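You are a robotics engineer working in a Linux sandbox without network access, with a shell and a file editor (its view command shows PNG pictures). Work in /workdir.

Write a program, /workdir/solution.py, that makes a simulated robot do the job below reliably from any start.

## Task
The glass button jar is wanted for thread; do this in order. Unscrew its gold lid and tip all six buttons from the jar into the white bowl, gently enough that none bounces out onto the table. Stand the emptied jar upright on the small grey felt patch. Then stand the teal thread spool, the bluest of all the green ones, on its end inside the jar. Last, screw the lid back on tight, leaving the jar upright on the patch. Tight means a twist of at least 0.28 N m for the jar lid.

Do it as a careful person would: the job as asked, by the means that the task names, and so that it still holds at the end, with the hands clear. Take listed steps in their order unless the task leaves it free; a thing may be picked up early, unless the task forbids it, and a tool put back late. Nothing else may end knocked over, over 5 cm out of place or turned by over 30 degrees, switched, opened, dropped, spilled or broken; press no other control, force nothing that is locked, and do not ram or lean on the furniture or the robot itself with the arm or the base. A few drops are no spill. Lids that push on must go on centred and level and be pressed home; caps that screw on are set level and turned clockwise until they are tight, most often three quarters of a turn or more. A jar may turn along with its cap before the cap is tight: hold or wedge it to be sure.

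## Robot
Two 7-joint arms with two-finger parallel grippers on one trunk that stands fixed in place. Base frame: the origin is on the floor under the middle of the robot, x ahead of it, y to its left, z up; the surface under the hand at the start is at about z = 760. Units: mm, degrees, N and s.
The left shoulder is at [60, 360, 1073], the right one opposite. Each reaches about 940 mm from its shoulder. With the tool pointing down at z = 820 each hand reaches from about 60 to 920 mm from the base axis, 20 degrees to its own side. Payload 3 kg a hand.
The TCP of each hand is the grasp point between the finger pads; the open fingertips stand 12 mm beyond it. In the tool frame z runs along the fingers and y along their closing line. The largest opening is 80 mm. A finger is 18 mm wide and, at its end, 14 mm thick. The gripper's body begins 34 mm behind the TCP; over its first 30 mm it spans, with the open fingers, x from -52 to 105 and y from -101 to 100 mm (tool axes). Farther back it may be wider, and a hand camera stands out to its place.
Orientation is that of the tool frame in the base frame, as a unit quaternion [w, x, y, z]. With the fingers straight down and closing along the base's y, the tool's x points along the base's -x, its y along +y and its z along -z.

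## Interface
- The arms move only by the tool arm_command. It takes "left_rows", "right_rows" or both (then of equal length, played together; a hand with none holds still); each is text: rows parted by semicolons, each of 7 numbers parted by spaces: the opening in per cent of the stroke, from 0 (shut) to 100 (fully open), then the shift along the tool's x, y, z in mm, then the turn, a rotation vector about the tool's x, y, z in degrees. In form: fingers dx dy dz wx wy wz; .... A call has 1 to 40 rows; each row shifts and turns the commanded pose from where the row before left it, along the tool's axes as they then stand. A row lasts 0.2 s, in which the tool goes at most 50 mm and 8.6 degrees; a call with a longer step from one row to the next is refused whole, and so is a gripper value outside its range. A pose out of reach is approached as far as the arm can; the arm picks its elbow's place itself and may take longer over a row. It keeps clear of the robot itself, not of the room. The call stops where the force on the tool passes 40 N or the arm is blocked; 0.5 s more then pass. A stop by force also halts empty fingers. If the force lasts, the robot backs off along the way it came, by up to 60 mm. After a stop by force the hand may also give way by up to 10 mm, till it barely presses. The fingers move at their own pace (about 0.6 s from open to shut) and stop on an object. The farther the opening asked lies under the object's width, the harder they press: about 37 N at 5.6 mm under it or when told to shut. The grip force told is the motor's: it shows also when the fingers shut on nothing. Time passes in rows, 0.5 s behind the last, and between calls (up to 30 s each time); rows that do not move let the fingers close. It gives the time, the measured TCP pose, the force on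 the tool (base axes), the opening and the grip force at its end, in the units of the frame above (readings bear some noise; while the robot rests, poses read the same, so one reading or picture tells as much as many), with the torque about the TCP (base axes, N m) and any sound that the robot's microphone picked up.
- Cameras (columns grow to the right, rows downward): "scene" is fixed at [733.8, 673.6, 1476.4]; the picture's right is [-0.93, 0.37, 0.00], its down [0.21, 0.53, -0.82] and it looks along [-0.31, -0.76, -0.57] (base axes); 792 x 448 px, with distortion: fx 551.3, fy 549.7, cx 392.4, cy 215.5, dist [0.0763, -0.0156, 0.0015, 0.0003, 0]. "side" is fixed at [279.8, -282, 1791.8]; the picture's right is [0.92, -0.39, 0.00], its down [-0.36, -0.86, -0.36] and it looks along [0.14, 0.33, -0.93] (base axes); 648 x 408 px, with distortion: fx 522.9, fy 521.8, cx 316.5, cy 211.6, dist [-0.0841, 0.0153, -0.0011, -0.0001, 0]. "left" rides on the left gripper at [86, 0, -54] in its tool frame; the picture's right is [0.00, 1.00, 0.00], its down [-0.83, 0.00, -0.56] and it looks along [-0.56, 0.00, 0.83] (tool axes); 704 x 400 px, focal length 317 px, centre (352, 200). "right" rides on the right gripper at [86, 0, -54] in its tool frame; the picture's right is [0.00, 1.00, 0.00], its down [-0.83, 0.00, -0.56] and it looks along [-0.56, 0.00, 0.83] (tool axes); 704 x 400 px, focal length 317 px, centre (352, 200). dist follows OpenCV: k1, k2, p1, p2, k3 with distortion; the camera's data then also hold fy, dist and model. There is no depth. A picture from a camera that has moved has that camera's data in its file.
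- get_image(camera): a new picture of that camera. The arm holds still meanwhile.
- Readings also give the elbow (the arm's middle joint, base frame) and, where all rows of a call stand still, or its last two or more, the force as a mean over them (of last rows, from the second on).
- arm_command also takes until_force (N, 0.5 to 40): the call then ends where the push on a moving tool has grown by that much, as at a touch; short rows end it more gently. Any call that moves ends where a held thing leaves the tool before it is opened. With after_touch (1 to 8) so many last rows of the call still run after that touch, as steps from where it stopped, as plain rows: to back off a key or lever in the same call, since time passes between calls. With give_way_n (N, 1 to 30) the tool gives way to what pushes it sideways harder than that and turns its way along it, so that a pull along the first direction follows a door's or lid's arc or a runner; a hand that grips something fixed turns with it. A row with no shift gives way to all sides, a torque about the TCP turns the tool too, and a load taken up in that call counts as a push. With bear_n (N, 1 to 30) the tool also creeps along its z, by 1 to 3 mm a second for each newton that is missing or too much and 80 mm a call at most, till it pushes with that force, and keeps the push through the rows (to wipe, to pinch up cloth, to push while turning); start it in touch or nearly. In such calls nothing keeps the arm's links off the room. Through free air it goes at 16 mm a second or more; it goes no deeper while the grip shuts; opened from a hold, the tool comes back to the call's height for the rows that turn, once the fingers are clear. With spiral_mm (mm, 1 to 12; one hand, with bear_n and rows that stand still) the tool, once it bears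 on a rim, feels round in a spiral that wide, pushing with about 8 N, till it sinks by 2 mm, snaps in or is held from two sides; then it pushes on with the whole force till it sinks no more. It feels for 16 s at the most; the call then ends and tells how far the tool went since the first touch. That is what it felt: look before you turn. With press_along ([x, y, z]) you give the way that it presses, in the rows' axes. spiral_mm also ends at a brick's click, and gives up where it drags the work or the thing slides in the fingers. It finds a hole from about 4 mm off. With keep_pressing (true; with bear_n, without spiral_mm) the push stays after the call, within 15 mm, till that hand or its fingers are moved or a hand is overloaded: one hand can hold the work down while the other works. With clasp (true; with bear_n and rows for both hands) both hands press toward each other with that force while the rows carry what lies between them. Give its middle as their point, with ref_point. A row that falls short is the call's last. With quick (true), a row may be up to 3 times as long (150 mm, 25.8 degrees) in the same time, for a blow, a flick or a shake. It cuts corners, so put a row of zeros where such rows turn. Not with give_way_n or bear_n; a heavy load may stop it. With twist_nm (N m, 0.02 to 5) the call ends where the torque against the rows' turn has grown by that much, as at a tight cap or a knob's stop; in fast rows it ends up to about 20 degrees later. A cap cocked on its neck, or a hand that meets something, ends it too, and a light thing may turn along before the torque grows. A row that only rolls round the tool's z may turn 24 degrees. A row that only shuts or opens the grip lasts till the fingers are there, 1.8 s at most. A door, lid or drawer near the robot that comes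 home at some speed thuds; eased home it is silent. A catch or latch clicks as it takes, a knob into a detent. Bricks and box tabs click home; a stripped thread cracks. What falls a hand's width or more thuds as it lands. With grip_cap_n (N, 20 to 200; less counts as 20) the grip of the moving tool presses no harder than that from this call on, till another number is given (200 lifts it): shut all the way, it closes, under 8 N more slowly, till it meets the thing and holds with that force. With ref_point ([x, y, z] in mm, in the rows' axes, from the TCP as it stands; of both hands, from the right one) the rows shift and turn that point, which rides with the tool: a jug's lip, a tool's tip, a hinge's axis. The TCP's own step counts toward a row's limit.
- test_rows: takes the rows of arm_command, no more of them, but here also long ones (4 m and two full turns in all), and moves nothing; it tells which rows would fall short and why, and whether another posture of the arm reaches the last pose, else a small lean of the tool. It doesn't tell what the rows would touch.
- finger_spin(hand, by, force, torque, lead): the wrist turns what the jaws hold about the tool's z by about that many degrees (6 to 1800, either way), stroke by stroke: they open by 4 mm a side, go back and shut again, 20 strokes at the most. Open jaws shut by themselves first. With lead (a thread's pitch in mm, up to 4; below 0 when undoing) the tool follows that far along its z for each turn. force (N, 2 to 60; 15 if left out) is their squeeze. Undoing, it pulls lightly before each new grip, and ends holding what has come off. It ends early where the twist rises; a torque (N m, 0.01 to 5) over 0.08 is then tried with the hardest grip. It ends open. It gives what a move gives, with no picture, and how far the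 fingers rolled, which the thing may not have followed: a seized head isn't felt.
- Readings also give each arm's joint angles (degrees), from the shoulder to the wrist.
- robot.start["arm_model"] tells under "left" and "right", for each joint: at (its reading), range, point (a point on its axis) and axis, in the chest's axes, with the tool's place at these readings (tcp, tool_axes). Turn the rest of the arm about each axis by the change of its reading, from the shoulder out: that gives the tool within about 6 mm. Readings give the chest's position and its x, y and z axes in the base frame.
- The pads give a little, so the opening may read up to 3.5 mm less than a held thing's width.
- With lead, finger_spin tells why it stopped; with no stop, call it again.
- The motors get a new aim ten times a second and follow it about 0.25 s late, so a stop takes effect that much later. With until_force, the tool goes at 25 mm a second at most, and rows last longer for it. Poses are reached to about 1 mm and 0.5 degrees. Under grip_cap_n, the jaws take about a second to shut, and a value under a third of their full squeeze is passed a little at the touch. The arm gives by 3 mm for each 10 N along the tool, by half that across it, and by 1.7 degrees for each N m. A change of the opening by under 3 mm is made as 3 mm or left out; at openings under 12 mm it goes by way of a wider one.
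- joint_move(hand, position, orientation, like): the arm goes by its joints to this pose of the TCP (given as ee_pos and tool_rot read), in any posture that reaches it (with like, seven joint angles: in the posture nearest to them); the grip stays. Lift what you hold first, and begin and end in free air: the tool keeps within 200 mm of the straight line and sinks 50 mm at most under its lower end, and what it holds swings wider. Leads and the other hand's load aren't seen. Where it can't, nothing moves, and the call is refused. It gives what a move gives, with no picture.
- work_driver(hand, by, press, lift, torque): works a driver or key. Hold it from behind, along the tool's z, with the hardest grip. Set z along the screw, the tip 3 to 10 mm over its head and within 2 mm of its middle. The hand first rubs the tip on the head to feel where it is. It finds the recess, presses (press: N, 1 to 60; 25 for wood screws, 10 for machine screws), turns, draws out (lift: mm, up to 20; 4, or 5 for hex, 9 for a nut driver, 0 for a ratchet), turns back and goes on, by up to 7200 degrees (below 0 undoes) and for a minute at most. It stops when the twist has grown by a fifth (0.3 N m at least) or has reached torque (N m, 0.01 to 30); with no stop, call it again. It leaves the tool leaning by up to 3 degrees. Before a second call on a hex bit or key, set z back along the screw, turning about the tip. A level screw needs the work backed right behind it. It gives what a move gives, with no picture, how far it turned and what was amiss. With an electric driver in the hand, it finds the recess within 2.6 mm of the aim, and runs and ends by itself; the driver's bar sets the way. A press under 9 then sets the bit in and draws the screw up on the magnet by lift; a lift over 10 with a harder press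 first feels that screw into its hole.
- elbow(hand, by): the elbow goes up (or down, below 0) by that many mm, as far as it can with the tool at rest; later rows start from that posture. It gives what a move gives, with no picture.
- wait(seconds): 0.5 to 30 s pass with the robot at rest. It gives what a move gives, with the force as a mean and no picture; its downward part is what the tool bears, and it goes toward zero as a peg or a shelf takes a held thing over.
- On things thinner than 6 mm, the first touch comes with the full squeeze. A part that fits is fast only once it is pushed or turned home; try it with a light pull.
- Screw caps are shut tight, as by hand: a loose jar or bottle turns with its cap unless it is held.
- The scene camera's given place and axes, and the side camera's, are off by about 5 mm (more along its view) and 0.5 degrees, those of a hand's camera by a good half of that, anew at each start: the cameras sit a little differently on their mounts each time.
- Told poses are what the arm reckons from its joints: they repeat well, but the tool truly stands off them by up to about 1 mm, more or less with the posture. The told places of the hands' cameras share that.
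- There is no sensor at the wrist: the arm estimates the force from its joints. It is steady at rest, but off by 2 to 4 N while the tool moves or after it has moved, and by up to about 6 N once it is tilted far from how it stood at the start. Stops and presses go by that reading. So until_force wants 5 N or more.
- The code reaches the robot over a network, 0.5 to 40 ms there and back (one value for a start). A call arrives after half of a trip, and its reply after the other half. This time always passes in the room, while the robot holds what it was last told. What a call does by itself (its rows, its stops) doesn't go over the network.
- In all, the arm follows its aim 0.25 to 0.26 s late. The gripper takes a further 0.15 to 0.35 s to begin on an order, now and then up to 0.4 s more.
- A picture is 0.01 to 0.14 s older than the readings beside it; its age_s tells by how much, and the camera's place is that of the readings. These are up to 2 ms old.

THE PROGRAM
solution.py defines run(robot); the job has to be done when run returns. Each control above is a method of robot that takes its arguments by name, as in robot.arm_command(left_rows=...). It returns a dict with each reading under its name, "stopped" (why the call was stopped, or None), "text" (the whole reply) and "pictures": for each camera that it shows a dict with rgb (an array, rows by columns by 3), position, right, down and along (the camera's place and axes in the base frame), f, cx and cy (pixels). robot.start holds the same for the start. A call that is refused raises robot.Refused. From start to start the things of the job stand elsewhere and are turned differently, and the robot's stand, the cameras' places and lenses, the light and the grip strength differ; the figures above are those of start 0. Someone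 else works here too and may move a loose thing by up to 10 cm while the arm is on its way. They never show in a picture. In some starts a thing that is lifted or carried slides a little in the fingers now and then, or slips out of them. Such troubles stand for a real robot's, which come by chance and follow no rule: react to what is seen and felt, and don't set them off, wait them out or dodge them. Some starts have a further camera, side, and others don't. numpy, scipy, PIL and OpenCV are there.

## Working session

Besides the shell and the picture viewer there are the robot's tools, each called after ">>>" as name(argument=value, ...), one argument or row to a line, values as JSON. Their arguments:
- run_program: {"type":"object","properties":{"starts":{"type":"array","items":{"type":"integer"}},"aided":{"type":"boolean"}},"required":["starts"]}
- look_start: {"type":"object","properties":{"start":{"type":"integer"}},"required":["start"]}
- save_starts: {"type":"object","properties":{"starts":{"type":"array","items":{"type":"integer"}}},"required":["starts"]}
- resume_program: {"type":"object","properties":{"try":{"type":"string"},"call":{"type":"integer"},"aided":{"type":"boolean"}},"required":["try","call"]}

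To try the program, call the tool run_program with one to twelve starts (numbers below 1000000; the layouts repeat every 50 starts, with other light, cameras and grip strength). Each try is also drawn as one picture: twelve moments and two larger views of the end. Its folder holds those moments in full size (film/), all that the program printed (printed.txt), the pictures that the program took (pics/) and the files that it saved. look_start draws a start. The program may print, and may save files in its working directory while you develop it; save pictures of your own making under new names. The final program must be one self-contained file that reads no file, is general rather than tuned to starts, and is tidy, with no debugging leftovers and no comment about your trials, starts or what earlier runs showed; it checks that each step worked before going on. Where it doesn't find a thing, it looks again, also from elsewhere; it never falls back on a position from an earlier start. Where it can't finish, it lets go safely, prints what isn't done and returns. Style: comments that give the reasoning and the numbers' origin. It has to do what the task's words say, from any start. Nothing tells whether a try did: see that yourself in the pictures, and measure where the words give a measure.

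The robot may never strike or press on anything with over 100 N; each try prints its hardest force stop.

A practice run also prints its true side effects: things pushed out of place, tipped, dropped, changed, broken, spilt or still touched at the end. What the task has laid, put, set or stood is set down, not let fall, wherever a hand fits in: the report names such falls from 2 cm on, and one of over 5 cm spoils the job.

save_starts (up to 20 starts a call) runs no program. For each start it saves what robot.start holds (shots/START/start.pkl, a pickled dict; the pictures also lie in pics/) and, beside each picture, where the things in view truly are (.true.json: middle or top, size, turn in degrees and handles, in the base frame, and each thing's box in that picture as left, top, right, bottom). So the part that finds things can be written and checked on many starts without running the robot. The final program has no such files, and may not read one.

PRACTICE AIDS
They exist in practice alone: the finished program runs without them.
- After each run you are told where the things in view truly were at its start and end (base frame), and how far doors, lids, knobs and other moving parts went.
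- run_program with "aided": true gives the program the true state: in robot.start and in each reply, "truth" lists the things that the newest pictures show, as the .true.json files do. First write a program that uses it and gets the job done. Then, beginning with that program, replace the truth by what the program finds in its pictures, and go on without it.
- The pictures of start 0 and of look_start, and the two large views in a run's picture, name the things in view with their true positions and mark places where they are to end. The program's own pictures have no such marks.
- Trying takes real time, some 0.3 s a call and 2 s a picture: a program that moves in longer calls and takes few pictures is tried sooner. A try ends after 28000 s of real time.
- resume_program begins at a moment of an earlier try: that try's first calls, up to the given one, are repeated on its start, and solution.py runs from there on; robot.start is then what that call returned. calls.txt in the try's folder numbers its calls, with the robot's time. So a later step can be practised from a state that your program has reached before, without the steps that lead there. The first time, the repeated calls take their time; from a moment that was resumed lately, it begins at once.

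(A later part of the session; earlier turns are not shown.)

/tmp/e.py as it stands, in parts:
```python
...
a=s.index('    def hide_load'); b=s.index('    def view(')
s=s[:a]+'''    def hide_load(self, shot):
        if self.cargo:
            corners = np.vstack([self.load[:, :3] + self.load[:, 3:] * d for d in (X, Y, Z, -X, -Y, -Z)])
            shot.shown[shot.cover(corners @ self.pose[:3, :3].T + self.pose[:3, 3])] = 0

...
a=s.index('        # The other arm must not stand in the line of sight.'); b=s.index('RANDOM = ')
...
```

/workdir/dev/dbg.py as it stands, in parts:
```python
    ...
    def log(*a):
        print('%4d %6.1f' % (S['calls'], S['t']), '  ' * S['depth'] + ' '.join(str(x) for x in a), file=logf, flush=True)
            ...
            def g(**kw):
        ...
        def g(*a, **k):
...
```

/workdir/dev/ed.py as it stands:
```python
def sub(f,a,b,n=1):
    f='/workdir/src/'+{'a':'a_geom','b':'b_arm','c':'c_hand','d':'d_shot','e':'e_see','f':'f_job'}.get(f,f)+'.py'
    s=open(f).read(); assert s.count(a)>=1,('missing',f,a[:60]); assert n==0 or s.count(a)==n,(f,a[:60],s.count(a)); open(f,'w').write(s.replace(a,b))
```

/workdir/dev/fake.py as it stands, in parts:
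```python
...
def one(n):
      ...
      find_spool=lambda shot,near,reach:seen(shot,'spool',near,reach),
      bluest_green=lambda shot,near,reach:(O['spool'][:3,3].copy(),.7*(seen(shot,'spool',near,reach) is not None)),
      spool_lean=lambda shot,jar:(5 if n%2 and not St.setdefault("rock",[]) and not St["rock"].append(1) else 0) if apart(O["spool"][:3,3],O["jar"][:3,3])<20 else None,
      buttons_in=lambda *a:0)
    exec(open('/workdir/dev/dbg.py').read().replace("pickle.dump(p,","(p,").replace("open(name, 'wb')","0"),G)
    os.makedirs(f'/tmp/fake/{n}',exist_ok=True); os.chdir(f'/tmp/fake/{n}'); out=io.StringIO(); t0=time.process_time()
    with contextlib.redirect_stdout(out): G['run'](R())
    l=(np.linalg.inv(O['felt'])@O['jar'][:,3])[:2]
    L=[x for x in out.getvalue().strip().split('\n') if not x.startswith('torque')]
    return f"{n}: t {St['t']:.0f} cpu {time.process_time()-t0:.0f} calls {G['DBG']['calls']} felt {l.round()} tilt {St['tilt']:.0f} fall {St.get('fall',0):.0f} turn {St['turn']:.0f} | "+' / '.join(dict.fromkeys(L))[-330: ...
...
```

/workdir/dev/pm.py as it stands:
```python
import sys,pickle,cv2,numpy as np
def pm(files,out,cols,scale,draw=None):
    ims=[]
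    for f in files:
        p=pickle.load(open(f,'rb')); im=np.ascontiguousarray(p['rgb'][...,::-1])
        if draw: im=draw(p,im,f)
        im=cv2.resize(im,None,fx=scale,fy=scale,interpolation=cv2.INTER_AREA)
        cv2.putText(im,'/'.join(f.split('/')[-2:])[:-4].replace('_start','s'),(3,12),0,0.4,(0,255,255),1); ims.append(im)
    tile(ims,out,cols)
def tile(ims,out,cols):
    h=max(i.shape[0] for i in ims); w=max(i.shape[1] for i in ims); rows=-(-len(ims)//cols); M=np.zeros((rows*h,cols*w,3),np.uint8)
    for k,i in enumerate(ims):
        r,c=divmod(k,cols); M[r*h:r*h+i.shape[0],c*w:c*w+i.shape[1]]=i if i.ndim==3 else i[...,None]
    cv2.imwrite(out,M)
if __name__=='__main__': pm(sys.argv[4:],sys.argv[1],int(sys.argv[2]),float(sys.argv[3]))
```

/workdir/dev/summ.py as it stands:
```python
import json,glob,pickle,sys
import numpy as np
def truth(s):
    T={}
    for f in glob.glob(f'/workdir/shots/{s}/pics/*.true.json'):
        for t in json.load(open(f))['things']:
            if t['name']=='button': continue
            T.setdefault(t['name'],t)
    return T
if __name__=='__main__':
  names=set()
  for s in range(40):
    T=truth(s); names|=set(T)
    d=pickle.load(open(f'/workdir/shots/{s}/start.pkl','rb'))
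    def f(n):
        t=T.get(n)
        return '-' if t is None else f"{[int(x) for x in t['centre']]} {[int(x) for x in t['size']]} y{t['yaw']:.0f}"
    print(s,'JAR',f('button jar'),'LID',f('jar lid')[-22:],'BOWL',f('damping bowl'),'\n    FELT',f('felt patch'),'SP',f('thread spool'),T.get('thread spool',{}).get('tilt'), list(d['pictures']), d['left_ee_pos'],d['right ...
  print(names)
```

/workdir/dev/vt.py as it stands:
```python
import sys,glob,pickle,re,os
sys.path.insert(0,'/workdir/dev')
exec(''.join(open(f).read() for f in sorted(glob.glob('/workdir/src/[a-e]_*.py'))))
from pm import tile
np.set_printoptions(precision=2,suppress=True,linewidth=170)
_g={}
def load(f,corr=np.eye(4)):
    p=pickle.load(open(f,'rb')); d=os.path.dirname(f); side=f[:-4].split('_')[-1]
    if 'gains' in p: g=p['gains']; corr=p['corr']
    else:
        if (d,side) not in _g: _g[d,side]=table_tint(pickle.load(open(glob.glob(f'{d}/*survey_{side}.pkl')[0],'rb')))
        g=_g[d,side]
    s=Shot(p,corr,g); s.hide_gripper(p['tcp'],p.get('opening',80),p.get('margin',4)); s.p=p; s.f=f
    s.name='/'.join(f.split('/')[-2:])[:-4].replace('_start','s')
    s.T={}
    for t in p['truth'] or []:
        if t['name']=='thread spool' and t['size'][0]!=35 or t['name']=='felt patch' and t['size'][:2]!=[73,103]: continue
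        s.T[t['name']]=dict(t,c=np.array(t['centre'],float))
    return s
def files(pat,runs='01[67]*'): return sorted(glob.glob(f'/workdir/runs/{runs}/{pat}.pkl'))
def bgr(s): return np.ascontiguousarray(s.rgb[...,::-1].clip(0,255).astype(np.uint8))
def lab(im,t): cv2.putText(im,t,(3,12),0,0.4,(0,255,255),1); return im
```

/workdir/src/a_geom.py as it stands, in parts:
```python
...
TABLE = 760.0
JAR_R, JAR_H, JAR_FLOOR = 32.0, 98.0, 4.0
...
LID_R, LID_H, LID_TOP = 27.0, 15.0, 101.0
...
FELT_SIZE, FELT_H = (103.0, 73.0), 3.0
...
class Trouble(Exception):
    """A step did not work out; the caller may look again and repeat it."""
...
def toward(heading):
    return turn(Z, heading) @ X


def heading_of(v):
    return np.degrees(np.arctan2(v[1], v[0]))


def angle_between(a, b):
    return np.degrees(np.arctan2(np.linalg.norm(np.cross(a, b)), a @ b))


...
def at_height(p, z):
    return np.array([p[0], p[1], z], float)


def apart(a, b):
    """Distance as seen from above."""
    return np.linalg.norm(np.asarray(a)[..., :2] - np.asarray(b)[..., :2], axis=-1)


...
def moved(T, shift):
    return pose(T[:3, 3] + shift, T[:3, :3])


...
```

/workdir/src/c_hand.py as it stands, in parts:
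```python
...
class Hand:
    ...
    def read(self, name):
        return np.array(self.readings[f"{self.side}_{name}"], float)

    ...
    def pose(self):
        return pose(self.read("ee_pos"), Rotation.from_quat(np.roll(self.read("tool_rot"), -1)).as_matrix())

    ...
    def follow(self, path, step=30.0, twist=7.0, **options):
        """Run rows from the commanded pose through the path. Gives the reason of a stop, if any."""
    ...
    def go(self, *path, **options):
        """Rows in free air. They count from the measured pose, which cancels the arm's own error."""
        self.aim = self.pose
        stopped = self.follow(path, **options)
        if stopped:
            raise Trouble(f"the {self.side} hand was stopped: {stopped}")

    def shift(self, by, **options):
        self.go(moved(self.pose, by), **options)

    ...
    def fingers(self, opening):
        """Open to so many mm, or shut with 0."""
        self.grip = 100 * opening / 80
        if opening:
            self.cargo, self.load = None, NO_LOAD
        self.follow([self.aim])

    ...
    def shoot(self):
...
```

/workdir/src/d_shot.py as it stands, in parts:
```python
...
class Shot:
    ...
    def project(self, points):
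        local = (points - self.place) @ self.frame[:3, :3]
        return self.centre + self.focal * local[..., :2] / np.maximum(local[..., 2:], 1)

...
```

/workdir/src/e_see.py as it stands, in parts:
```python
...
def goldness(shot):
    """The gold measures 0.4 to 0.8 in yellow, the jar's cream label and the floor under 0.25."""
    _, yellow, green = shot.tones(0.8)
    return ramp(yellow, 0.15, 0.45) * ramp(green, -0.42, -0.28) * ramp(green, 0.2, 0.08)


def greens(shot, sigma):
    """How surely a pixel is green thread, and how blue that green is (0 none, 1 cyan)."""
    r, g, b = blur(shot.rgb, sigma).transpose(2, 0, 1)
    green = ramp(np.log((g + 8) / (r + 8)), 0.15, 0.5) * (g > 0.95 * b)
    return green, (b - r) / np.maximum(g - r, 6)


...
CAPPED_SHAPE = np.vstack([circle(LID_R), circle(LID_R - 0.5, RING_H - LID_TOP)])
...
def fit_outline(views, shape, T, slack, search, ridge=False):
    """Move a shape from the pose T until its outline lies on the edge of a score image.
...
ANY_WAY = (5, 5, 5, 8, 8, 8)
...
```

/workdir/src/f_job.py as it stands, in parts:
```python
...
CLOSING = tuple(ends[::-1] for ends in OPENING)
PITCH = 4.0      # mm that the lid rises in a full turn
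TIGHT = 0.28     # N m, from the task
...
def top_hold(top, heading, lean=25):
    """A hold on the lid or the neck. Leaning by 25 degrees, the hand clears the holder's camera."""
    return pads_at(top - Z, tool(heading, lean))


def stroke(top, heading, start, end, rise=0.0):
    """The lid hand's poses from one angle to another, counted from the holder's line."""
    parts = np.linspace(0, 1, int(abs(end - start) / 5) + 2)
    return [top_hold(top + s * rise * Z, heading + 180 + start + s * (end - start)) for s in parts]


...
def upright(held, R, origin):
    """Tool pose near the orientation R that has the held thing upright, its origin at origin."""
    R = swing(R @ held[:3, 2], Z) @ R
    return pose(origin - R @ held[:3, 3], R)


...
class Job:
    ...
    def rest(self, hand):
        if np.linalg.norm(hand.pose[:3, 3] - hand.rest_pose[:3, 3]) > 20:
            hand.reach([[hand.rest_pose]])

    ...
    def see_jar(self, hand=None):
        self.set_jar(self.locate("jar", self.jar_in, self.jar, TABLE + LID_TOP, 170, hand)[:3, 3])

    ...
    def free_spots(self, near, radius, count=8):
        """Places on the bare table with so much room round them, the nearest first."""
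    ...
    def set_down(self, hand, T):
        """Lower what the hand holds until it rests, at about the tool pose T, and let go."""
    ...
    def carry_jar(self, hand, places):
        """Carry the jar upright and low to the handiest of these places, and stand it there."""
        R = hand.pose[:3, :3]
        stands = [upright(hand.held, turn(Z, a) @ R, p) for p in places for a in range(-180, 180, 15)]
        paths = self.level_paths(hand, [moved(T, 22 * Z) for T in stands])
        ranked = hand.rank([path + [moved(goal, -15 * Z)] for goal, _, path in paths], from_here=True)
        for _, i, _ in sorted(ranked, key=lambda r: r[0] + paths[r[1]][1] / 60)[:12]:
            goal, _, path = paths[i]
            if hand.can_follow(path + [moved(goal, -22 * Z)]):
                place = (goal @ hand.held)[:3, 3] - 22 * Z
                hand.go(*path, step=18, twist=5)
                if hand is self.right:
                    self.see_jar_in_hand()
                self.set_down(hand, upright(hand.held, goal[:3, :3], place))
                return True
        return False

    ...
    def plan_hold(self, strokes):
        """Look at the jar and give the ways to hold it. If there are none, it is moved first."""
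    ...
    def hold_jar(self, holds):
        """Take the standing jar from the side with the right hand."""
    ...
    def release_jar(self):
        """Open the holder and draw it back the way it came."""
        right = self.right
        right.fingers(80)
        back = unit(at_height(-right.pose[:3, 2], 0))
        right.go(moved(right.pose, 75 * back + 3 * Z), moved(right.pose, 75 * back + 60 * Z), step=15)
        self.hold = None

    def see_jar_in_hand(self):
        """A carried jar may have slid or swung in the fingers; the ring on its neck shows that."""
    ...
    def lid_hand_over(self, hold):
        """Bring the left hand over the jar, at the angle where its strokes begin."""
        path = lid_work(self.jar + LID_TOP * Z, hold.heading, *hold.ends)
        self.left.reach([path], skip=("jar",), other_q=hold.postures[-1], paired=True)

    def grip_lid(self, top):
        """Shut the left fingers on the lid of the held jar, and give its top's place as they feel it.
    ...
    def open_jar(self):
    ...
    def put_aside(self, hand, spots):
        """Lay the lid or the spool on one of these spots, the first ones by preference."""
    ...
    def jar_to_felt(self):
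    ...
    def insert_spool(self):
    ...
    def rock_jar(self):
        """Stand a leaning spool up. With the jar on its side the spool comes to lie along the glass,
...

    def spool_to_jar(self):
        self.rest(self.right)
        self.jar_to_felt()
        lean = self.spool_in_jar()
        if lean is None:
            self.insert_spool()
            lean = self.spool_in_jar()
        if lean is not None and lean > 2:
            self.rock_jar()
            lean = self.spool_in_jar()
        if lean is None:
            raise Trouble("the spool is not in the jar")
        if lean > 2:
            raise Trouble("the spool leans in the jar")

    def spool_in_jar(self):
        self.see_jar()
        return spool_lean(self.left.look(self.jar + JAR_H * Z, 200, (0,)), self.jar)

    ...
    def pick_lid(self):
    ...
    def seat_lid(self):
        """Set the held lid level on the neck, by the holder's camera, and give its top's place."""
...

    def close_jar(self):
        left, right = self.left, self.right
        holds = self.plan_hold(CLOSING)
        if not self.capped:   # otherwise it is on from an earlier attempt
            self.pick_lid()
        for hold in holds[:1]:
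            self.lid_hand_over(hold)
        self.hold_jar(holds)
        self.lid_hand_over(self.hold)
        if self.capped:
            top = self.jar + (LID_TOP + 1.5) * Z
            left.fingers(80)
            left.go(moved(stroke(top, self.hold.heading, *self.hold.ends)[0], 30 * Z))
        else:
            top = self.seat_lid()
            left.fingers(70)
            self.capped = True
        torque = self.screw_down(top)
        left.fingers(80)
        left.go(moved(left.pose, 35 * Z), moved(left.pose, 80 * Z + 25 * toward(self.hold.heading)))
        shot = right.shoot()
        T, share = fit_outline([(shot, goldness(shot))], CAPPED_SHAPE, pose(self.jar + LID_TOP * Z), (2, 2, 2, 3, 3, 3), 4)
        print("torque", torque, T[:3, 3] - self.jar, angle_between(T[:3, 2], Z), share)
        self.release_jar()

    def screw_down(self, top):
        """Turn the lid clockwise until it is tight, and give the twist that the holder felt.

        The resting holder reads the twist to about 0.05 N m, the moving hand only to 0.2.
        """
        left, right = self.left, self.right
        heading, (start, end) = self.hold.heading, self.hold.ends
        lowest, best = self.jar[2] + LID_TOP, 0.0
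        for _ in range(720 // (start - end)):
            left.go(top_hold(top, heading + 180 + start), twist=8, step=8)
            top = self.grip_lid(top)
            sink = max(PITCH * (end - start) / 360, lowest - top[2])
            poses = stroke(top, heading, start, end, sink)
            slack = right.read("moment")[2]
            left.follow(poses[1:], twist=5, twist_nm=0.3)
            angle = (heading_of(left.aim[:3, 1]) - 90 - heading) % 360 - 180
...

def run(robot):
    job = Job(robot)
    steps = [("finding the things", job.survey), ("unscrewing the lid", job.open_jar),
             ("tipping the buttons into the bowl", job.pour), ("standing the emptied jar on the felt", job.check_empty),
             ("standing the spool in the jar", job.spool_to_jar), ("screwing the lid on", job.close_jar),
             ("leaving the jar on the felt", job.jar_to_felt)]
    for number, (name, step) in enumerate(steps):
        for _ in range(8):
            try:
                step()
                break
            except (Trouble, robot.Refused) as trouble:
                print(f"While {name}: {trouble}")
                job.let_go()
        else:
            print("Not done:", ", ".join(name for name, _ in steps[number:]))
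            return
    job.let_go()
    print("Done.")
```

```bash
cd /workdir; cat > /tmp/a.py <<'E'
exec(open('/workdir/dev/vt.py').read())
for f in files('3[89]*','026*')+files('4*','026*')+files('*','027*'):
    s=load(f); g=lambda k:(s.T[k]['centre'],s.T[k]['yaw'],s.T[k].get('tilt')) if k in s.T else None
    print(s.name[4:],g('button jar'),g('jar lid'),g('thread spool'))
ims=[]
for f in files('*_x_left','02[78]*'):
    s=load(f); uv=s.project(s.T['button jar']['c']).astype(int)
    def crop(im):
        p=cv2.copyMakeBorder(im,100,100,100,100,cv2.BORDER_CONSTANT)
        return cv2.resize(p[uv[1]:uv[1]+200,uv[0]+25:uv[0]+175],None,fx=1.6,fy=1.6)
    im=bgr(s); g=greens(s,0.8)[0]; cs,_=cv2.findContours((g>0.5).astype(np.uint8),cv2.RETR_LIST,cv2.CHAIN_APPROX_NONE); im=(im*1.5).clip(0,255).astype(np.uint8); cv2.drawContours(im,cs,-1,(0,0,255),1)
    ims.append(crop(im))
tile(ims,'/tmp/a.png',5)
E
python3 /tmp/a.py; tail -12 runs/027_start5/log.txt | cut -c1-140
```

```text
5/381_hold_jar_right ([385.0, 152.0, 809.0], -166.0, 0) ([409.0, 153.0, 933.0], 172.0, 2) ([395.0, 152.0, 792.0], 145.0, 0)
5/383_hold_jar_right ([385.0, 152.0, 809.0], -166.0, 0) ([409.0, 154.0, 933.0], 172.0, 2) ([395.0, 152.0, 792.0], 145.0, 0)
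5/388_see_jar_in_hand_right ([385.0, 151.0, 809.0], -166.0, 0) ([409.0, 155.0, 933.0], 172.0, 2) ([395.0, 151.0, 792.0], 145.0, 0)
5/391_seat_lid_right ([385.0, 151.0, 809.0], -166.0, 0) ([384.0, 150.0, 875.0], 172.0, 1) ([395.0, 151.0, 792.0], 145.0, 0)
5/393_seat_lid_right ([385.0, 151.0, 809.0], -166.0, 0) ([385.0, 151.0, 873.0], 172.0, 0) ([395.0, 151.0, 792.0], 145.0, 0)
5/395_seat_lid_right ([385.0, 151.0, 809.0], -166.0, 0) ([384.0, 151.0, 873.0], 172.0, 0) ([395.0, 151.0, 792.0], 145.0, 0)
5/446_close_jar_right ([385.0, 150.0, 809.0], -166.0, 0) ([385.0, 150.0, 854.0], -87.0, 0) ([395.0, 151.0, 792.0], 145.0, 0)
5/453_see_felt_left ([385.0, 150.0, 809.0], -166.0, 0) ([385.0, 150.0, 854.0], -87.0, 0) ([395.0, 151.0, 792.0], 145.0, 0)
5/455_see_jar_left ([385.0, 150.0, 809.0], -166.0, 0) ([385.0, 150.0, 854.0], -87.0, 0) ([395.0, 151.0, 792.0], 145.0, 0)
5/461_shift_jar_left ([385.0, 150.0, 809.0], -166.0, 0) ([385.0, 150.0, 854.0], -87.0, 0) ([395.0, 151.0, 792.0], 145.0, 0)
5/476_see_felt_left ([336.0, 268.0, 812.0], -151.0, 0) ([336.0, 268.0, 857.0], -72.0, 0) ([346.0, 270.0, 795.0], 160.0, 0)
5/478_see_jar_left ([336.0, 268.0, 812.0], -151.0, 0) ([336.0, 268.0, 857.0], -72.0, 0) ([346.0, 270.0, 795.0], 160.0, 0)
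5/451_see_jar_left ([335.0, 268.0, 812.0], -151.0, 0) ([335.0, 268.0, 857.0], -86.0, 0) ([344.0, 272.0, 795.0], 149.0, 0)
5/453_see_jar_left ([335.0, 268.0, 812.0], -151.0, 0) ([335.0, 268.0, 857.0], -86.0, 0) ([344.0, 272.0, 795.0], 149.0, 0)
5/455_see_jar_left ([335.0, 268.0, 812.0], -151.0, 0) ([335.0, 268.0, 857.0], -86.0, 0) ([344.0, 272.0, 795.0], 149.0, 0)
5/460_x_left ([335.0, 268.0, 812.0], -151.0, 0) ([335.0, 268.0, 857.0], -86.0, 0) ([344.0, 272.0, 795.0], 149.0, 0)
5/463_x_left ([335.0, 268.0, 812.0], -151.0, 0) ([335.0, 268.0, 857.0], -86.0, 0) ([344.0, 272.0, 795.0], 149.0, 0)
5/465_x_left ([335.0, 268.0, 812.0], -151.0, 0) ([335.0, 268.0, 857.0], -86.0, 0) ([344.0, 272.0, 795.0], 149.0, 0)
5/467_x_left ([335.0, 268.0, 812.0], -151.0, 0) ([335.0, 268.0, 857.0], -86.0, 0) ([344.0, 272.0, 795.0], 149.0, 0)
5/469_x_left ([335.0, 268.0, 812.0], -151.0, 0) ([335.0, 268.0, 857.0], -86.0, 0) ([344.0, 272.0, 795.0], 149.0, 0)
 466  717.6 left.try_travel [ 0.3 -0.1 -0.4  2.6  0.4  1.1 -2.7] T[390.  316.2 903.7] z[-41 -41 -81] -> True  
 467  717.6 shot 467_x_left.pkl
 467  717.6 left.rank ((T[337.3 339.  903.7] z[  0 -58 -81])) -> ((3.50,0,[[-0.5 -0.4  0.3  3.   0.9  1.  -2.5]]))  
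 468  719.5 left.try_travel [-0.5 -0.4  0.3  3.   0.9  1.  -2.5] T[337.3 339.  903.7] z[  0 -58 -81] -> True  
 469  719.5 shot 469_x_left.pkl
 469  719.5 left.rank ((T[283.9 317.8 903.7] z[ 41 -41 -81])) -> ()  
 469  719.5 left.rank ((T[246.7 351.9 808.9] z[ 71 -71  -3])) -> ()  
 469  719.5 left.rank [12] -> [8]  
 470  721.3 left.try_travel [ 0.2 -0.5  0.1  2.9  0.1  0.9 -2.9] T[336.5 264.  945. ] z[-17   0 -98] -> True  
 471  722.0 left.fingers 80 -> None opening 78.6 
 473  725.9 left.fingers 0 -> None opening 53.3 
 475  728.0 left.fingers 80 -> None opening 80.0 
```

View /tmp/a.png

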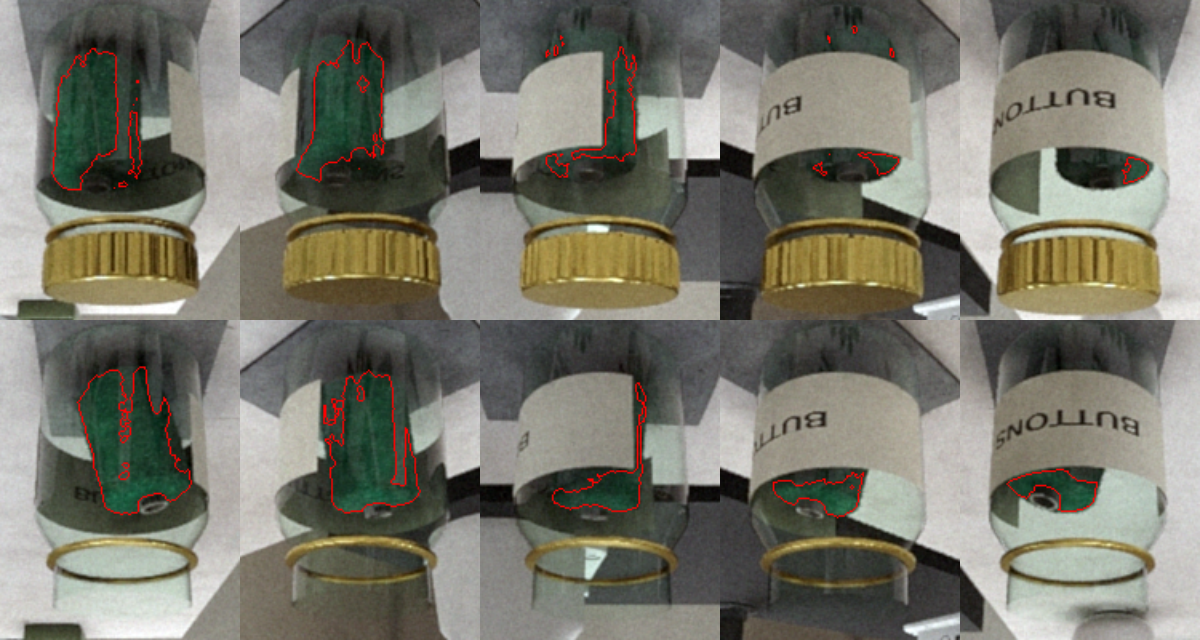

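```bash
cd /workdir; grep -n "^39[3-7] \|^43[0-9] " runs/026_start5/calls.txt | head -3; awk '$1>=394 && $1<=398' runs/026_start5/log.txt | cut -c1-110 | grep -v fit_; cat > /tmp/x2.py <<'E'
def EXTRA(job, robot):
    def sd(top):
        left, right = job.left, job.right
        heading, (start, end) = job.hold.heading, job.hold.ends
        lowest = job.jar[2] + LID_TOP; total = 0; y0 = None
        for k in range(5):
            left.go(top_hold(top, heading + 180 + start), twist=8, step=8)
            m0 = right.read("moment")[2]
            top = job.grip_lid(top)
            sink = max(PITCH * (end - start) / 360, lowest - top[2])
            out = ['open %.2f grip %.2f' % (m0, right.read("moment")[2])]
            angles = np.arange(start - 20, end - 1, -20) if k < 3 else np.arange(start - 4, start - 61, -4) if k == 3 else np.arange(start - 5, start - 21, -5)
            for a in angles:
                left.follow([top_hold(top + sink * Z * (start - a) / 80, heading + 180 + a)], twist=5)
                m, ml, F = right.read("moment")[2], left.read("moment")[2], right.read("force")
                right.shoot(); t = DBG['truth']; y = (t['button jar']['yaw'] - t['jar lid']['yaw'])
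                out.append('%d:%d %.2f/%.2f F%d' % (total + start - a, y % 360, m, ml, np.linalg.norm(F[:2])))
            print(' | '.join(out)); total += start - a; top = top + sink * Z
            left.fingers(70)
            left.go(*stroke(top, heading, a, start), twist=8)
        return 1
    job.screw_down = sd
    job.close_jar()
E
./mk d runs/026_start5/state_358_close_jar.st x /tmp/x2.py; echo $((358-287+323))
```

```text
393:393 541.9 s joint_move
394:394 541.9 s get_image
395:395 543.2 s joint_move
 395  580.6     shot 395_seat_lid_right.pkl
 396  584.8     STOP arm_command stopped in row 18 (left hand): the force on the tool changed by as much as wa
 396  584.8     left.feel T[385.  152.3 860.7] z[-25 -31 -92] -> True T[384.6 152.3 865.8] z[-25 -32 -91] 
 396  584.8   <seat_lid -> [383.7 150.4 864.1]  
 397  585.7   left.fingers 70 -> None opening 70.1 
 397  585.7   screw_down [383.7 150.4 864.1]
 398  586.4     grip_lid [383.7 150.4 864.1]
 398  586.4       take left lid T[383.7 150.4 864.1] z[  0   0 100] arr 54.00
2081 solution.py
394
```

>>> resume_program(
  try="runs/026_start5",
  call=394,
  aided=true,
)

```text
start 5: the program ran to its end; ended at 541 s after 0 calls; force stops 0; side effects: none; picture: runs/029_start5/film.png
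truly, at the start (base frame, mm): button jar middle [519.0, -11.0, 809.0], turned 168.0 degrees; damping bowl middle [385.0, -235.0, 786.0], turned 14.0 degrees; button middle [505.0, -8.0, 766.0], turned 168.0 degrees; button middle [523.0, -24.0, 766.0], turned -152.0 degrees; button middle [528.0, -1.0, 766.0], turned -112.0 degrees; button middle [510.0, -21.0, 769.0], turned -72.0 degrees; button middle [533.0, -14.0, 769.0], turned -32.0 degrees; button middle [515.0, 2.0, 769.0], turned 8.0 degrees; felt patch middle [338.0, 270.0, 761.0], turned 176.0 degrees; thread spool middle [758.0, 89.0, 778.0], turned 31.0 degrees; snap press lever middle [762.0, -260.0, 1070.0], turned to -0.0 degrees (shut 0.0, open 32.0); press ram middle [822.0, -260.0, 922.0], slid to -0.0 (shut 0.0, open 39.0); jar lid middle [519.0, -11.0, 854.0], turned 168.0 degrees; sticky tape roll middle [692.0, -333.0, 805.0], turned -8.0 degrees; snap fastener middle [691.0, -193.0, 766.0], turned -90.0 degrees; snap fastener middle [698.0, -151.0, 766.0], turned -90.0 degrees
truly, at the end (base frame, mm): button jar middle [385.0, 151.0, 809.0], turned -169.0 degrees; damping bowl middle [385.0, -235.0, 786.0], turned 14.0 degrees; button middle [366.0, -239.0, 771.0], turned 130.0 degrees; button middle [380.0, -252.0, 769.0], turned -68.0 degrees; button middle [404.0, -235.0, 772.0], turned 4.0 degrees; button middle [398.0, -215.0, 778.0], turned -72.0 degrees; button middle [400.0, -249.0, 775.0], turned 41.0 degrees; felt patch middle [338.0, 270.0, 761.0], turned 176.0 degrees; thread spool middle [395.0, 152.0, 792.0], turned 132.0 degrees; jar lid middle [505.0, 149.0, 767.0], turned -90.0 degrees; moss green thread spool middle [568.0, 228.0, 775.0], turned 34.0 degrees;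 forest green thread spool middle [601.0, 144.0, 775.0], turned 33.0 degrees; taped bottle green thread spool middle [609.0, 66.0, 777.0], turned 34.0 degrees; forest green thread spool middle [628.0, 158.0, 775.0], turned 33.0 degrees; forest green thread spool middle [596.0, 245.0, 775.0], turned 33.0 degrees; taped bottle green thread spool middle [636.0, 86.0, 777.0], turned 34.0 degrees
truly, parts that move: snap press lever turns from 0 (shut) to 32 (open) degrees: -0 at the start, -0 to -0 on the way, -0 at the end; press ram slides from 0 (shut) to 39 (open) mm: -0 at the start, -0 to -0 on the way, -0 at the end; stitch length dial turns from -60 (shut) to 60 (open) degrees: -20 at the start, -20 to -20 on the way, -20 at the end; bobbin winder shaft turns from 0 (shut) to 360 (open) degrees: 0 at the start, 0 to 0 on the way, 0 at the end; bobbin winder lever slides from 0 (shut) to 20 (open) mm: 0 at the start, 0 to 0 on the way, 0 at the end; stitch pattern dial turns from -60 (shut) to 60 (open) degrees: -60 at the start, -60 to -60 on the way, -60 at the end; handwheel turns from 0 (shut) to 360 (open) degrees: -0 at the start, -0 to -0 on the way, -0 at the end; lint roller drum turns from 0 (shut) to 360 (open) degrees: 0 at the start, 0 to 0 on the way, 0 at the end
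Traceback (most recent call last):
  File "solution.py", line 2036, in run
    if EXTRA: return EXTRA(job, proxy)
                     ~~~~~^^^^^^^^^^^^
  File "solution.py", line 2081, in EXTRA
    job.close_jar()
    ~~~~~~~~~~~~~^^
  File "solution.py", line 1990, in g
    try: pickle.dump(state_of(j), open('state_%d_%s.st' % (S['calls'], name), 'wb'))
         ~~~~~~~~~~~^^^^^^^^^^^^^^^^^^^^^^^^^^^^^^^^^^^^^^^^^^^^^^^^^^^^^^^^^^^^^^^^
AttributeError: Can't get local object 'EXTRA.<locals>.sd'
```

```bash
cd /workdir; sed -i 's/job.screw_down = sd/J0.screw_down = lambda s, top: sd(top)/' /tmp/x2.py; ./mk d runs/026_start5/state_358_close_jar.st x /tmp/x2.py
```

```text
2081 solution.py
```

>>> resume_program(
  try="runs/026_start5",
  call=394,
  aided=true,
)

```text
start 5: the program ran to its end; ended at 660 s after 125 calls; force stops 0; side effects: none; picture: runs/030_start5/film.png
truly, at the start (base frame, mm): button jar middle [519.0, -11.0, 809.0], turned 168.0 degrees; damping bowl middle [385.0, -235.0, 786.0], turned 14.0 degrees; button middle [505.0, -8.0, 766.0], turned 168.0 degrees; button middle [523.0, -24.0, 766.0], turned -152.0 degrees; button middle [528.0, -1.0, 766.0], turned -112.0 degrees; button middle [510.0, -21.0, 769.0], turned -72.0 degrees; button middle [533.0, -14.0, 769.0], turned -32.0 degrees; button middle [515.0, 2.0, 769.0], turned 8.0 degrees; felt patch middle [338.0, 270.0, 761.0], turned 176.0 degrees; thread spool middle [758.0, 89.0, 778.0], turned 31.0 degrees; snap press lever middle [762.0, -260.0, 1070.0], turned to -0.0 degrees (shut 0.0, open 32.0); press ram middle [822.0, -260.0, 922.0], slid to -0.0 (shut 0.0, open 39.0); jar lid middle [519.0, -11.0, 854.0], turned 168.0 degrees; sticky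 tape roll middle [692.0, -333.0, 805.0], turned -8.0 degrees; snap fastener middle [691.0, -193.0, 766.0], turned -90.0 degrees; snap fastener middle [698.0, -151.0, 766.0], turned -90.0 degrees
truly, at the end (base frame, mm): button jar middle [394.0, 152.0, 809.0], turned 174.0 degrees; damping bowl middle [385.0, -235.0, 786.0], turned 14.0 degrees; button middle [366.0, -239.0, 771.0], turned 130.0 degrees; button middle [380.0, -252.0, 769.0], turned -68.0 degrees; button middle [404.0, -235.0, 772.0], turned 4.0 degrees; button middle [398.0, -215.0, 778.0], turned -72.0 degrees; button middle [400.0, -249.0, 775.0], turned 41.0 degrees; felt patch middle [338.0, 270.0, 761.0], turned 176.0 degrees; thread spool middle [404.0, 151.0, 792.0], turned 115.0 degrees; jar lid middle [394.0, 152.0, 854.0], turned -116.0 degrees; moss green thread spool middle [568.0, 228.0, 775.0], turned 34.0 degrees; forest green thread spool middle [601.0, 144.0, 775.0], turned 33.0 degrees; forest green thread spool middle [596.0, 245.0, 775.0], turned 33.0 degrees; taped bottle green thread spool middle [609.0, 66.0, 777.0], turned 34.0 degrees; forest green thread spool middle [628.0, 158.0, 775.0], turned 33.0 degrees; taped bottle green thread spool middle [636.0, 86.0, 777.0], turned 34.0 degrees
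truly, parts that move: snap press lever turns from 0 (shut) to 32 (open) degrees: -0 at the start, -0 to -0 on the way, -0 at the end; press ram slides from 0 (shut) to 39 (open) mm: -0 at the start, -0 to -0 on the way, -0 at the end
open -0.14 grip -0.11 | 20:39 -0.13/-0.04 F1 | 40:60 -0.19/-0.14 F2 | 60:80 -0.18/0.05 F2 | 80:99 -0.17/0.03 F3
open -0.12 grip -0.14 | 100:119 -0.15/0.01 F1 | 120:139 -0.18/-0.03 F2 | 140:159 -0.24/0.00 F2 | 160:179 -0.18/-0.10 F4
open -0.05 grip -0.07 | 180:199 -0.25/-0.04 F1 | 200:219 -0.24/-0.03 F3 | 220:239 -0.19/-0.05 F4 | 240:259 -0.19/-0.05 F3
open -0.25 grip -0.26 | 244:263 -0.26/0.08 F0 | 248:267 -0.34/0.12 F0 | 252:270 -0.38/0.19 F1 | 256:275 -0.43/0.24 F2 | 260:278 -0.59/0.33 F1 | 264:282 -0.59/0.43 F1 | 268:286 -0.57/0.52 F1 | 272:289 -0.57/0.61 F2 | 276:291 -0.75/0.66 F1 | 280:291 -0.75/0.57 F2 | 284:290 -0.42/0.35 F3 | 288:290 -0.50/0.40 F2 | 292:291 -1.03/0.75 F1 | 296:291 -1.07/0.99 F2 | 300:290 -0.41/0.49 F6
open -0.10 grip -0.01 | 305:291 -0.63/0.44 F1 | 310:291 -0.94/0.66 F3 | 315:291 -1.01/0.77 F4 | 320:291 -1.13/0.88 F3
torque 1 [  8.1   2.2 100.9] 3.0010928245619377 1.0
```

```bash
cd /workdir
cat > /tmp/e.py <<'E'
exec(open('dev/ed.py').read())
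s=open('src/f_job.py').read()
a=s.index('    def spool_to_jar(self):'); b=s.index('    def spool_in_jar')
s=s[:a]+'''    def spool_to_jar(self):
        self.rest(self.right)
        self.jar_to_felt()
        if self.spool_in_jar() is None:
            self.insert_spool()
        self.keep_spool_upright()

    def keep_spool_upright(self):
        for _ in range(3):
            lean = self.spool_in_jar()
            if lean is None:
                raise Trouble("the spool is not in the jar")
            if lean < 2.5:
                return
            self.rock_jar()
        raise Trouble("the spool leans in the jar")

'''+s[b:]
a=s.index('    def close_jar(self):')
s=s[:a]+'''    def close_jar(self):
        left, right = self.left, self.right
        self.rest(right)
        self.see_jar()
        if not self.capped:   # the last chance to look inside
            self.keep_spool_upright()
        holds = self.plan_hold(CLOSING)
        if not self.capped:   # otherwise it is on from an earlier attempt
            self.pick_lid()
        for hold in holds[:1]:
            self.lid_hand_over(hold)
        self.hold_jar(holds)
        self.lid_hand_over(self.hold)
        if self.capped:
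            top = self.jar + (LID_TOP + 1.5) * Z
            left.fingers(80)
            left.go(moved(stroke(top, self.hold.heading, *self.hold.ends)[0], 30 * Z))
        else:
            top = self.seat_lid()
            left.fingers(70)
            self.capped = True
        twist = self.screw_down(top)
        left.fingers(80)
        left.go(moved(left.pose, 35 * Z), moved(left.pose, 80 * Z + 25 * toward(self.hold.heading)))
        shot = right.shoot()
        T, share = fit_outline([(shot, goldness(shot))], CAPPED_SHAPE, pose(self.jar + LID_TOP * Z), ANY_WAY, 6)
        self.release_jar()
        # A cocked lid feels tight too, but it slants and stands high.
        if share > 0.5 and (angle_between(T[:3, 2], Z) > 6 or T[2, 3] > self.jar[2] + LID_TOP + 2.5):
            self.open_jar()
            raise Trouble("the lid sat crooked")
        if twist < 1.5 * TIGHT:
            raise Trouble("the lid is not tight")
        print(f"The lid is tightened to about {twist:.2f} N m.")

    def screw_down(self, top):
        """Turn the lid clockwise until it is tight, and give the greatest twist that was felt.

        The hands feel the twist with opposite signs; their mean is good to about 0.05 N m. It grows
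        by 0.02 N m a degree, and from 0.7 on the fingers slip, so the aim is 0.5.
        """
        left, right = self.left, self.right
        heading, (start, end) = self.hold.heading, self.hold.ends
        lowest, best, slack = self.jar[2] + LID_TOP, 0.0, None
        for _ in range(720 // (start - end)):
            left.go(top_hold(top, heading + 180 + start), twist=8, step=8)
            top = self.grip_lid(top)
            if slack is None:
                slack = left.read("moment")[2] - right.read("moment")[2]
            sink = max(PITCH * (end - start) / 360, lowest - top[2])
            left.follow(stroke(top, heading, start, end, sink)[1:], twist=5, twist_nm=0.3)
            angle, beyond = (heading_of(left.aim[:3, 1]) - 90 - heading) % 360 - 180, 0
            # From the first resistance on, go by small steps and read the twist after each.
            while True:
                twist = (left.read("moment")[2] - right.read("moment")[2] - slack) / 2
                best = max(best, twist)
                if best > 0.5 or beyond > 15:
                    return best
                if angle < end + 1:
                    break
                step = min(3 if twist > 0.15 else 8, angle - end)
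                angle -= step
                beyond += step * (best > 1.5 * TIGHT)
                left.follow([top_hold(top + sink * Z, heading + 180 + angle)])
            top = top + sink * Z
            left.fingers(70)
            left.go(*stroke(top, heading, angle, start), twist=8)
        return best

    # ---- when something goes wrong

    def free_left(self):
        left = self.left
        if left.cargo and left.holds(left.width):
            if left.cargo == "jar":
                self.stand_here(left)
            elif left.cargo == "spool" or not self.on_neck():
                left.shift(40 * Z, step=10)
                self.put_aside(left, self.free_spots(left.pose[:3, 3], 72))
        if left.cargo:
            left.fingers(80)
        if left.pose[2, 3] < TABLE + 170:
            left.shift(70 * Z)

    def on_neck(self):
        """Whether the lid in the left hand is down on the jar."""
        top = (self.left.pose @ self.left.held)[:3, 3]
        return apart(top, self.jar) < 10 and top[2] < self.jar[2] + LID_TOP + 8

    def free_right(self):
        right = self.right
        if right.cargo and right.holds(right.width) and self.hold is None:
            if not self.carry_jar(right, self.free_spots(right.pose[:3, 3], JAR_R + 20)):
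                self.stand_here(right)
        if right.pose[2, 3] < TABLE + 100:
            self.release_jar()
        elif right.cargo:
            right.fingers(80)

    def stand_here(self, hand):
        below = at_height((hand.pose @ hand.held)[:3, 3], TABLE + FELT_H)
        self.set_down(hand, upright(hand.held, hand.pose[:3, :3], below))

    def let_go(self):
        """Put down whatever is still held and bring both hands clear."""
        for act in (self.free_left, self.free_right, lambda: self.rest(self.left), lambda: self.rest(self.right)):
            for _ in range(3):
                try:
                    act()
                    break
                except (Trouble, self.left.robot.Refused) as trouble:
                    print(f"While letting go: {trouble}")


'''+s[s.index('def run(robot):'):]
open('src/f_job.py','w').write(s)
sub('f','''        self.see_jar_in_hand()
        self.set_down(right, upright(right.held, right.pose[:3, :3], self.jar))
''','''        self.see_jar_in_hand()
        self.stand_here(right)
''')
E
python3 /tmp/e.py; grep -n "moment" dev/fake.py | cut -c1-260
```

```text
29:            r.update({s+'_ee_pos':a.T[:3,3].round(1).tolist(),s+'_tool_rot':np.roll(Rotation.from_matrix(a.T[:3,:3]).as_quat(),1).tolist(),s+'_opening':a.open,s+'_joint angles':np.degrees(a.q).tolist(),s+'_force':[0,0,0],s+'_moment':[0,0,-np.clip((-St['turn
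```

```bash
cd /workdir; sed -i "s/_moment':\[0,0,-np.clip/_moment':[0,0,(1 if s=='left' else -1)*np.clip/" dev/fake.py; sed -i "s/x.startswith('torque')/x.startswith('The lid is')/" dev/fake.py; python3 dev/fake.py 5 0 31 38 45 46; ./mk d; cat > st <<'E'
#!/usr/bin/env python3
# ./st RUN...: short story of runs (troubles, key measures, final truth)
import sys,glob,re,pickle
for r in sys.argv[1:]:
  for d in sorted(glob.glob(f'/workdir/runs/{r}*')):
    L=open(d+'/log.txt').read().split('\n'); out=[]
    for i,l in enumerate(L):
        w=l.split()
        if len(w)<3: continue
        if w[2]=='!!' and not (i and L[i-1].split()[2:3]==['!!']): out.append(f"{w[0]}!{w[3]}:{' '.join(w[4:])[:70]}")
        if w[2] in('rock_jar','shift_jar','roll_spool','REFUSED','insert_spool') or w[2]=='<pick_spool': out.append(w[0]+':'+w[2].strip('<')+(w[4][0] if w[2][0]=='<' else ''))
        if w[2]=='<spool_in_jar': out.append('lean '+w[4])
        if w[2]=='TEXT': out.append(w[0]+':'+w[-1])
    T={}
    for f in sorted(glob.glob(d+'/[0-9]*.pkl'),key=lambda f:int(f.split('/')[-1].split('_')[0]))[-12:]:
        for t in pickle.load(open(f,'rb'))['truth'] or []:
            if t['name']=='thread spool' and t['size'][0]!=35 or t['name']=='felt patch' and t['size'][:2]!=[73,103]: continue
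            T[t['name']]=t
    print(d.split('/')[-1],' '.join(out),'|',*[f"{k.split()[-1]} {[int(x) for x in T[k]['centre']]} t{T[k].get('tilt')}" for k in ('button jar','felt patch','thread spool','jar lid') if k in T])
E
chmod +x st; ./st 026
```

```text
5: t 448 cpu 7 calls 325 felt [0. 0.] tilt 150 fall 56 turn 11 | Done.
0: t 412 cpu 7 calls 296 felt [-0. -0.] tilt 150 fall 56 turn 11 | Done.
31: t 533 cpu 9 calls 383 felt [0. 0.] tilt 150 fall 57 turn 11 | Done.
38: t 423 cpu 6 calls 310 felt [-14.  -0.] tilt 150 fall 57 turn 10 | Done.
45: t 444 cpu 6 calls 323 felt [0. 0.] tilt 150 fall 56 turn 11 | Done.
46: t 383 cpu 6 calls 281 felt [-0. -0.] tilt 150 fall 57 turn 11 | Done.
2093 solution.py
026_start5 lean 7.05 291:rock_jar 340!see_felt:the felt was not found lean 0.73 455:shift_jar | jar [336, 268, 812] t0 patch [338, 270, 761] t0 spool [346, 270, 795] t0 lid [336, 268, 857] t0
```

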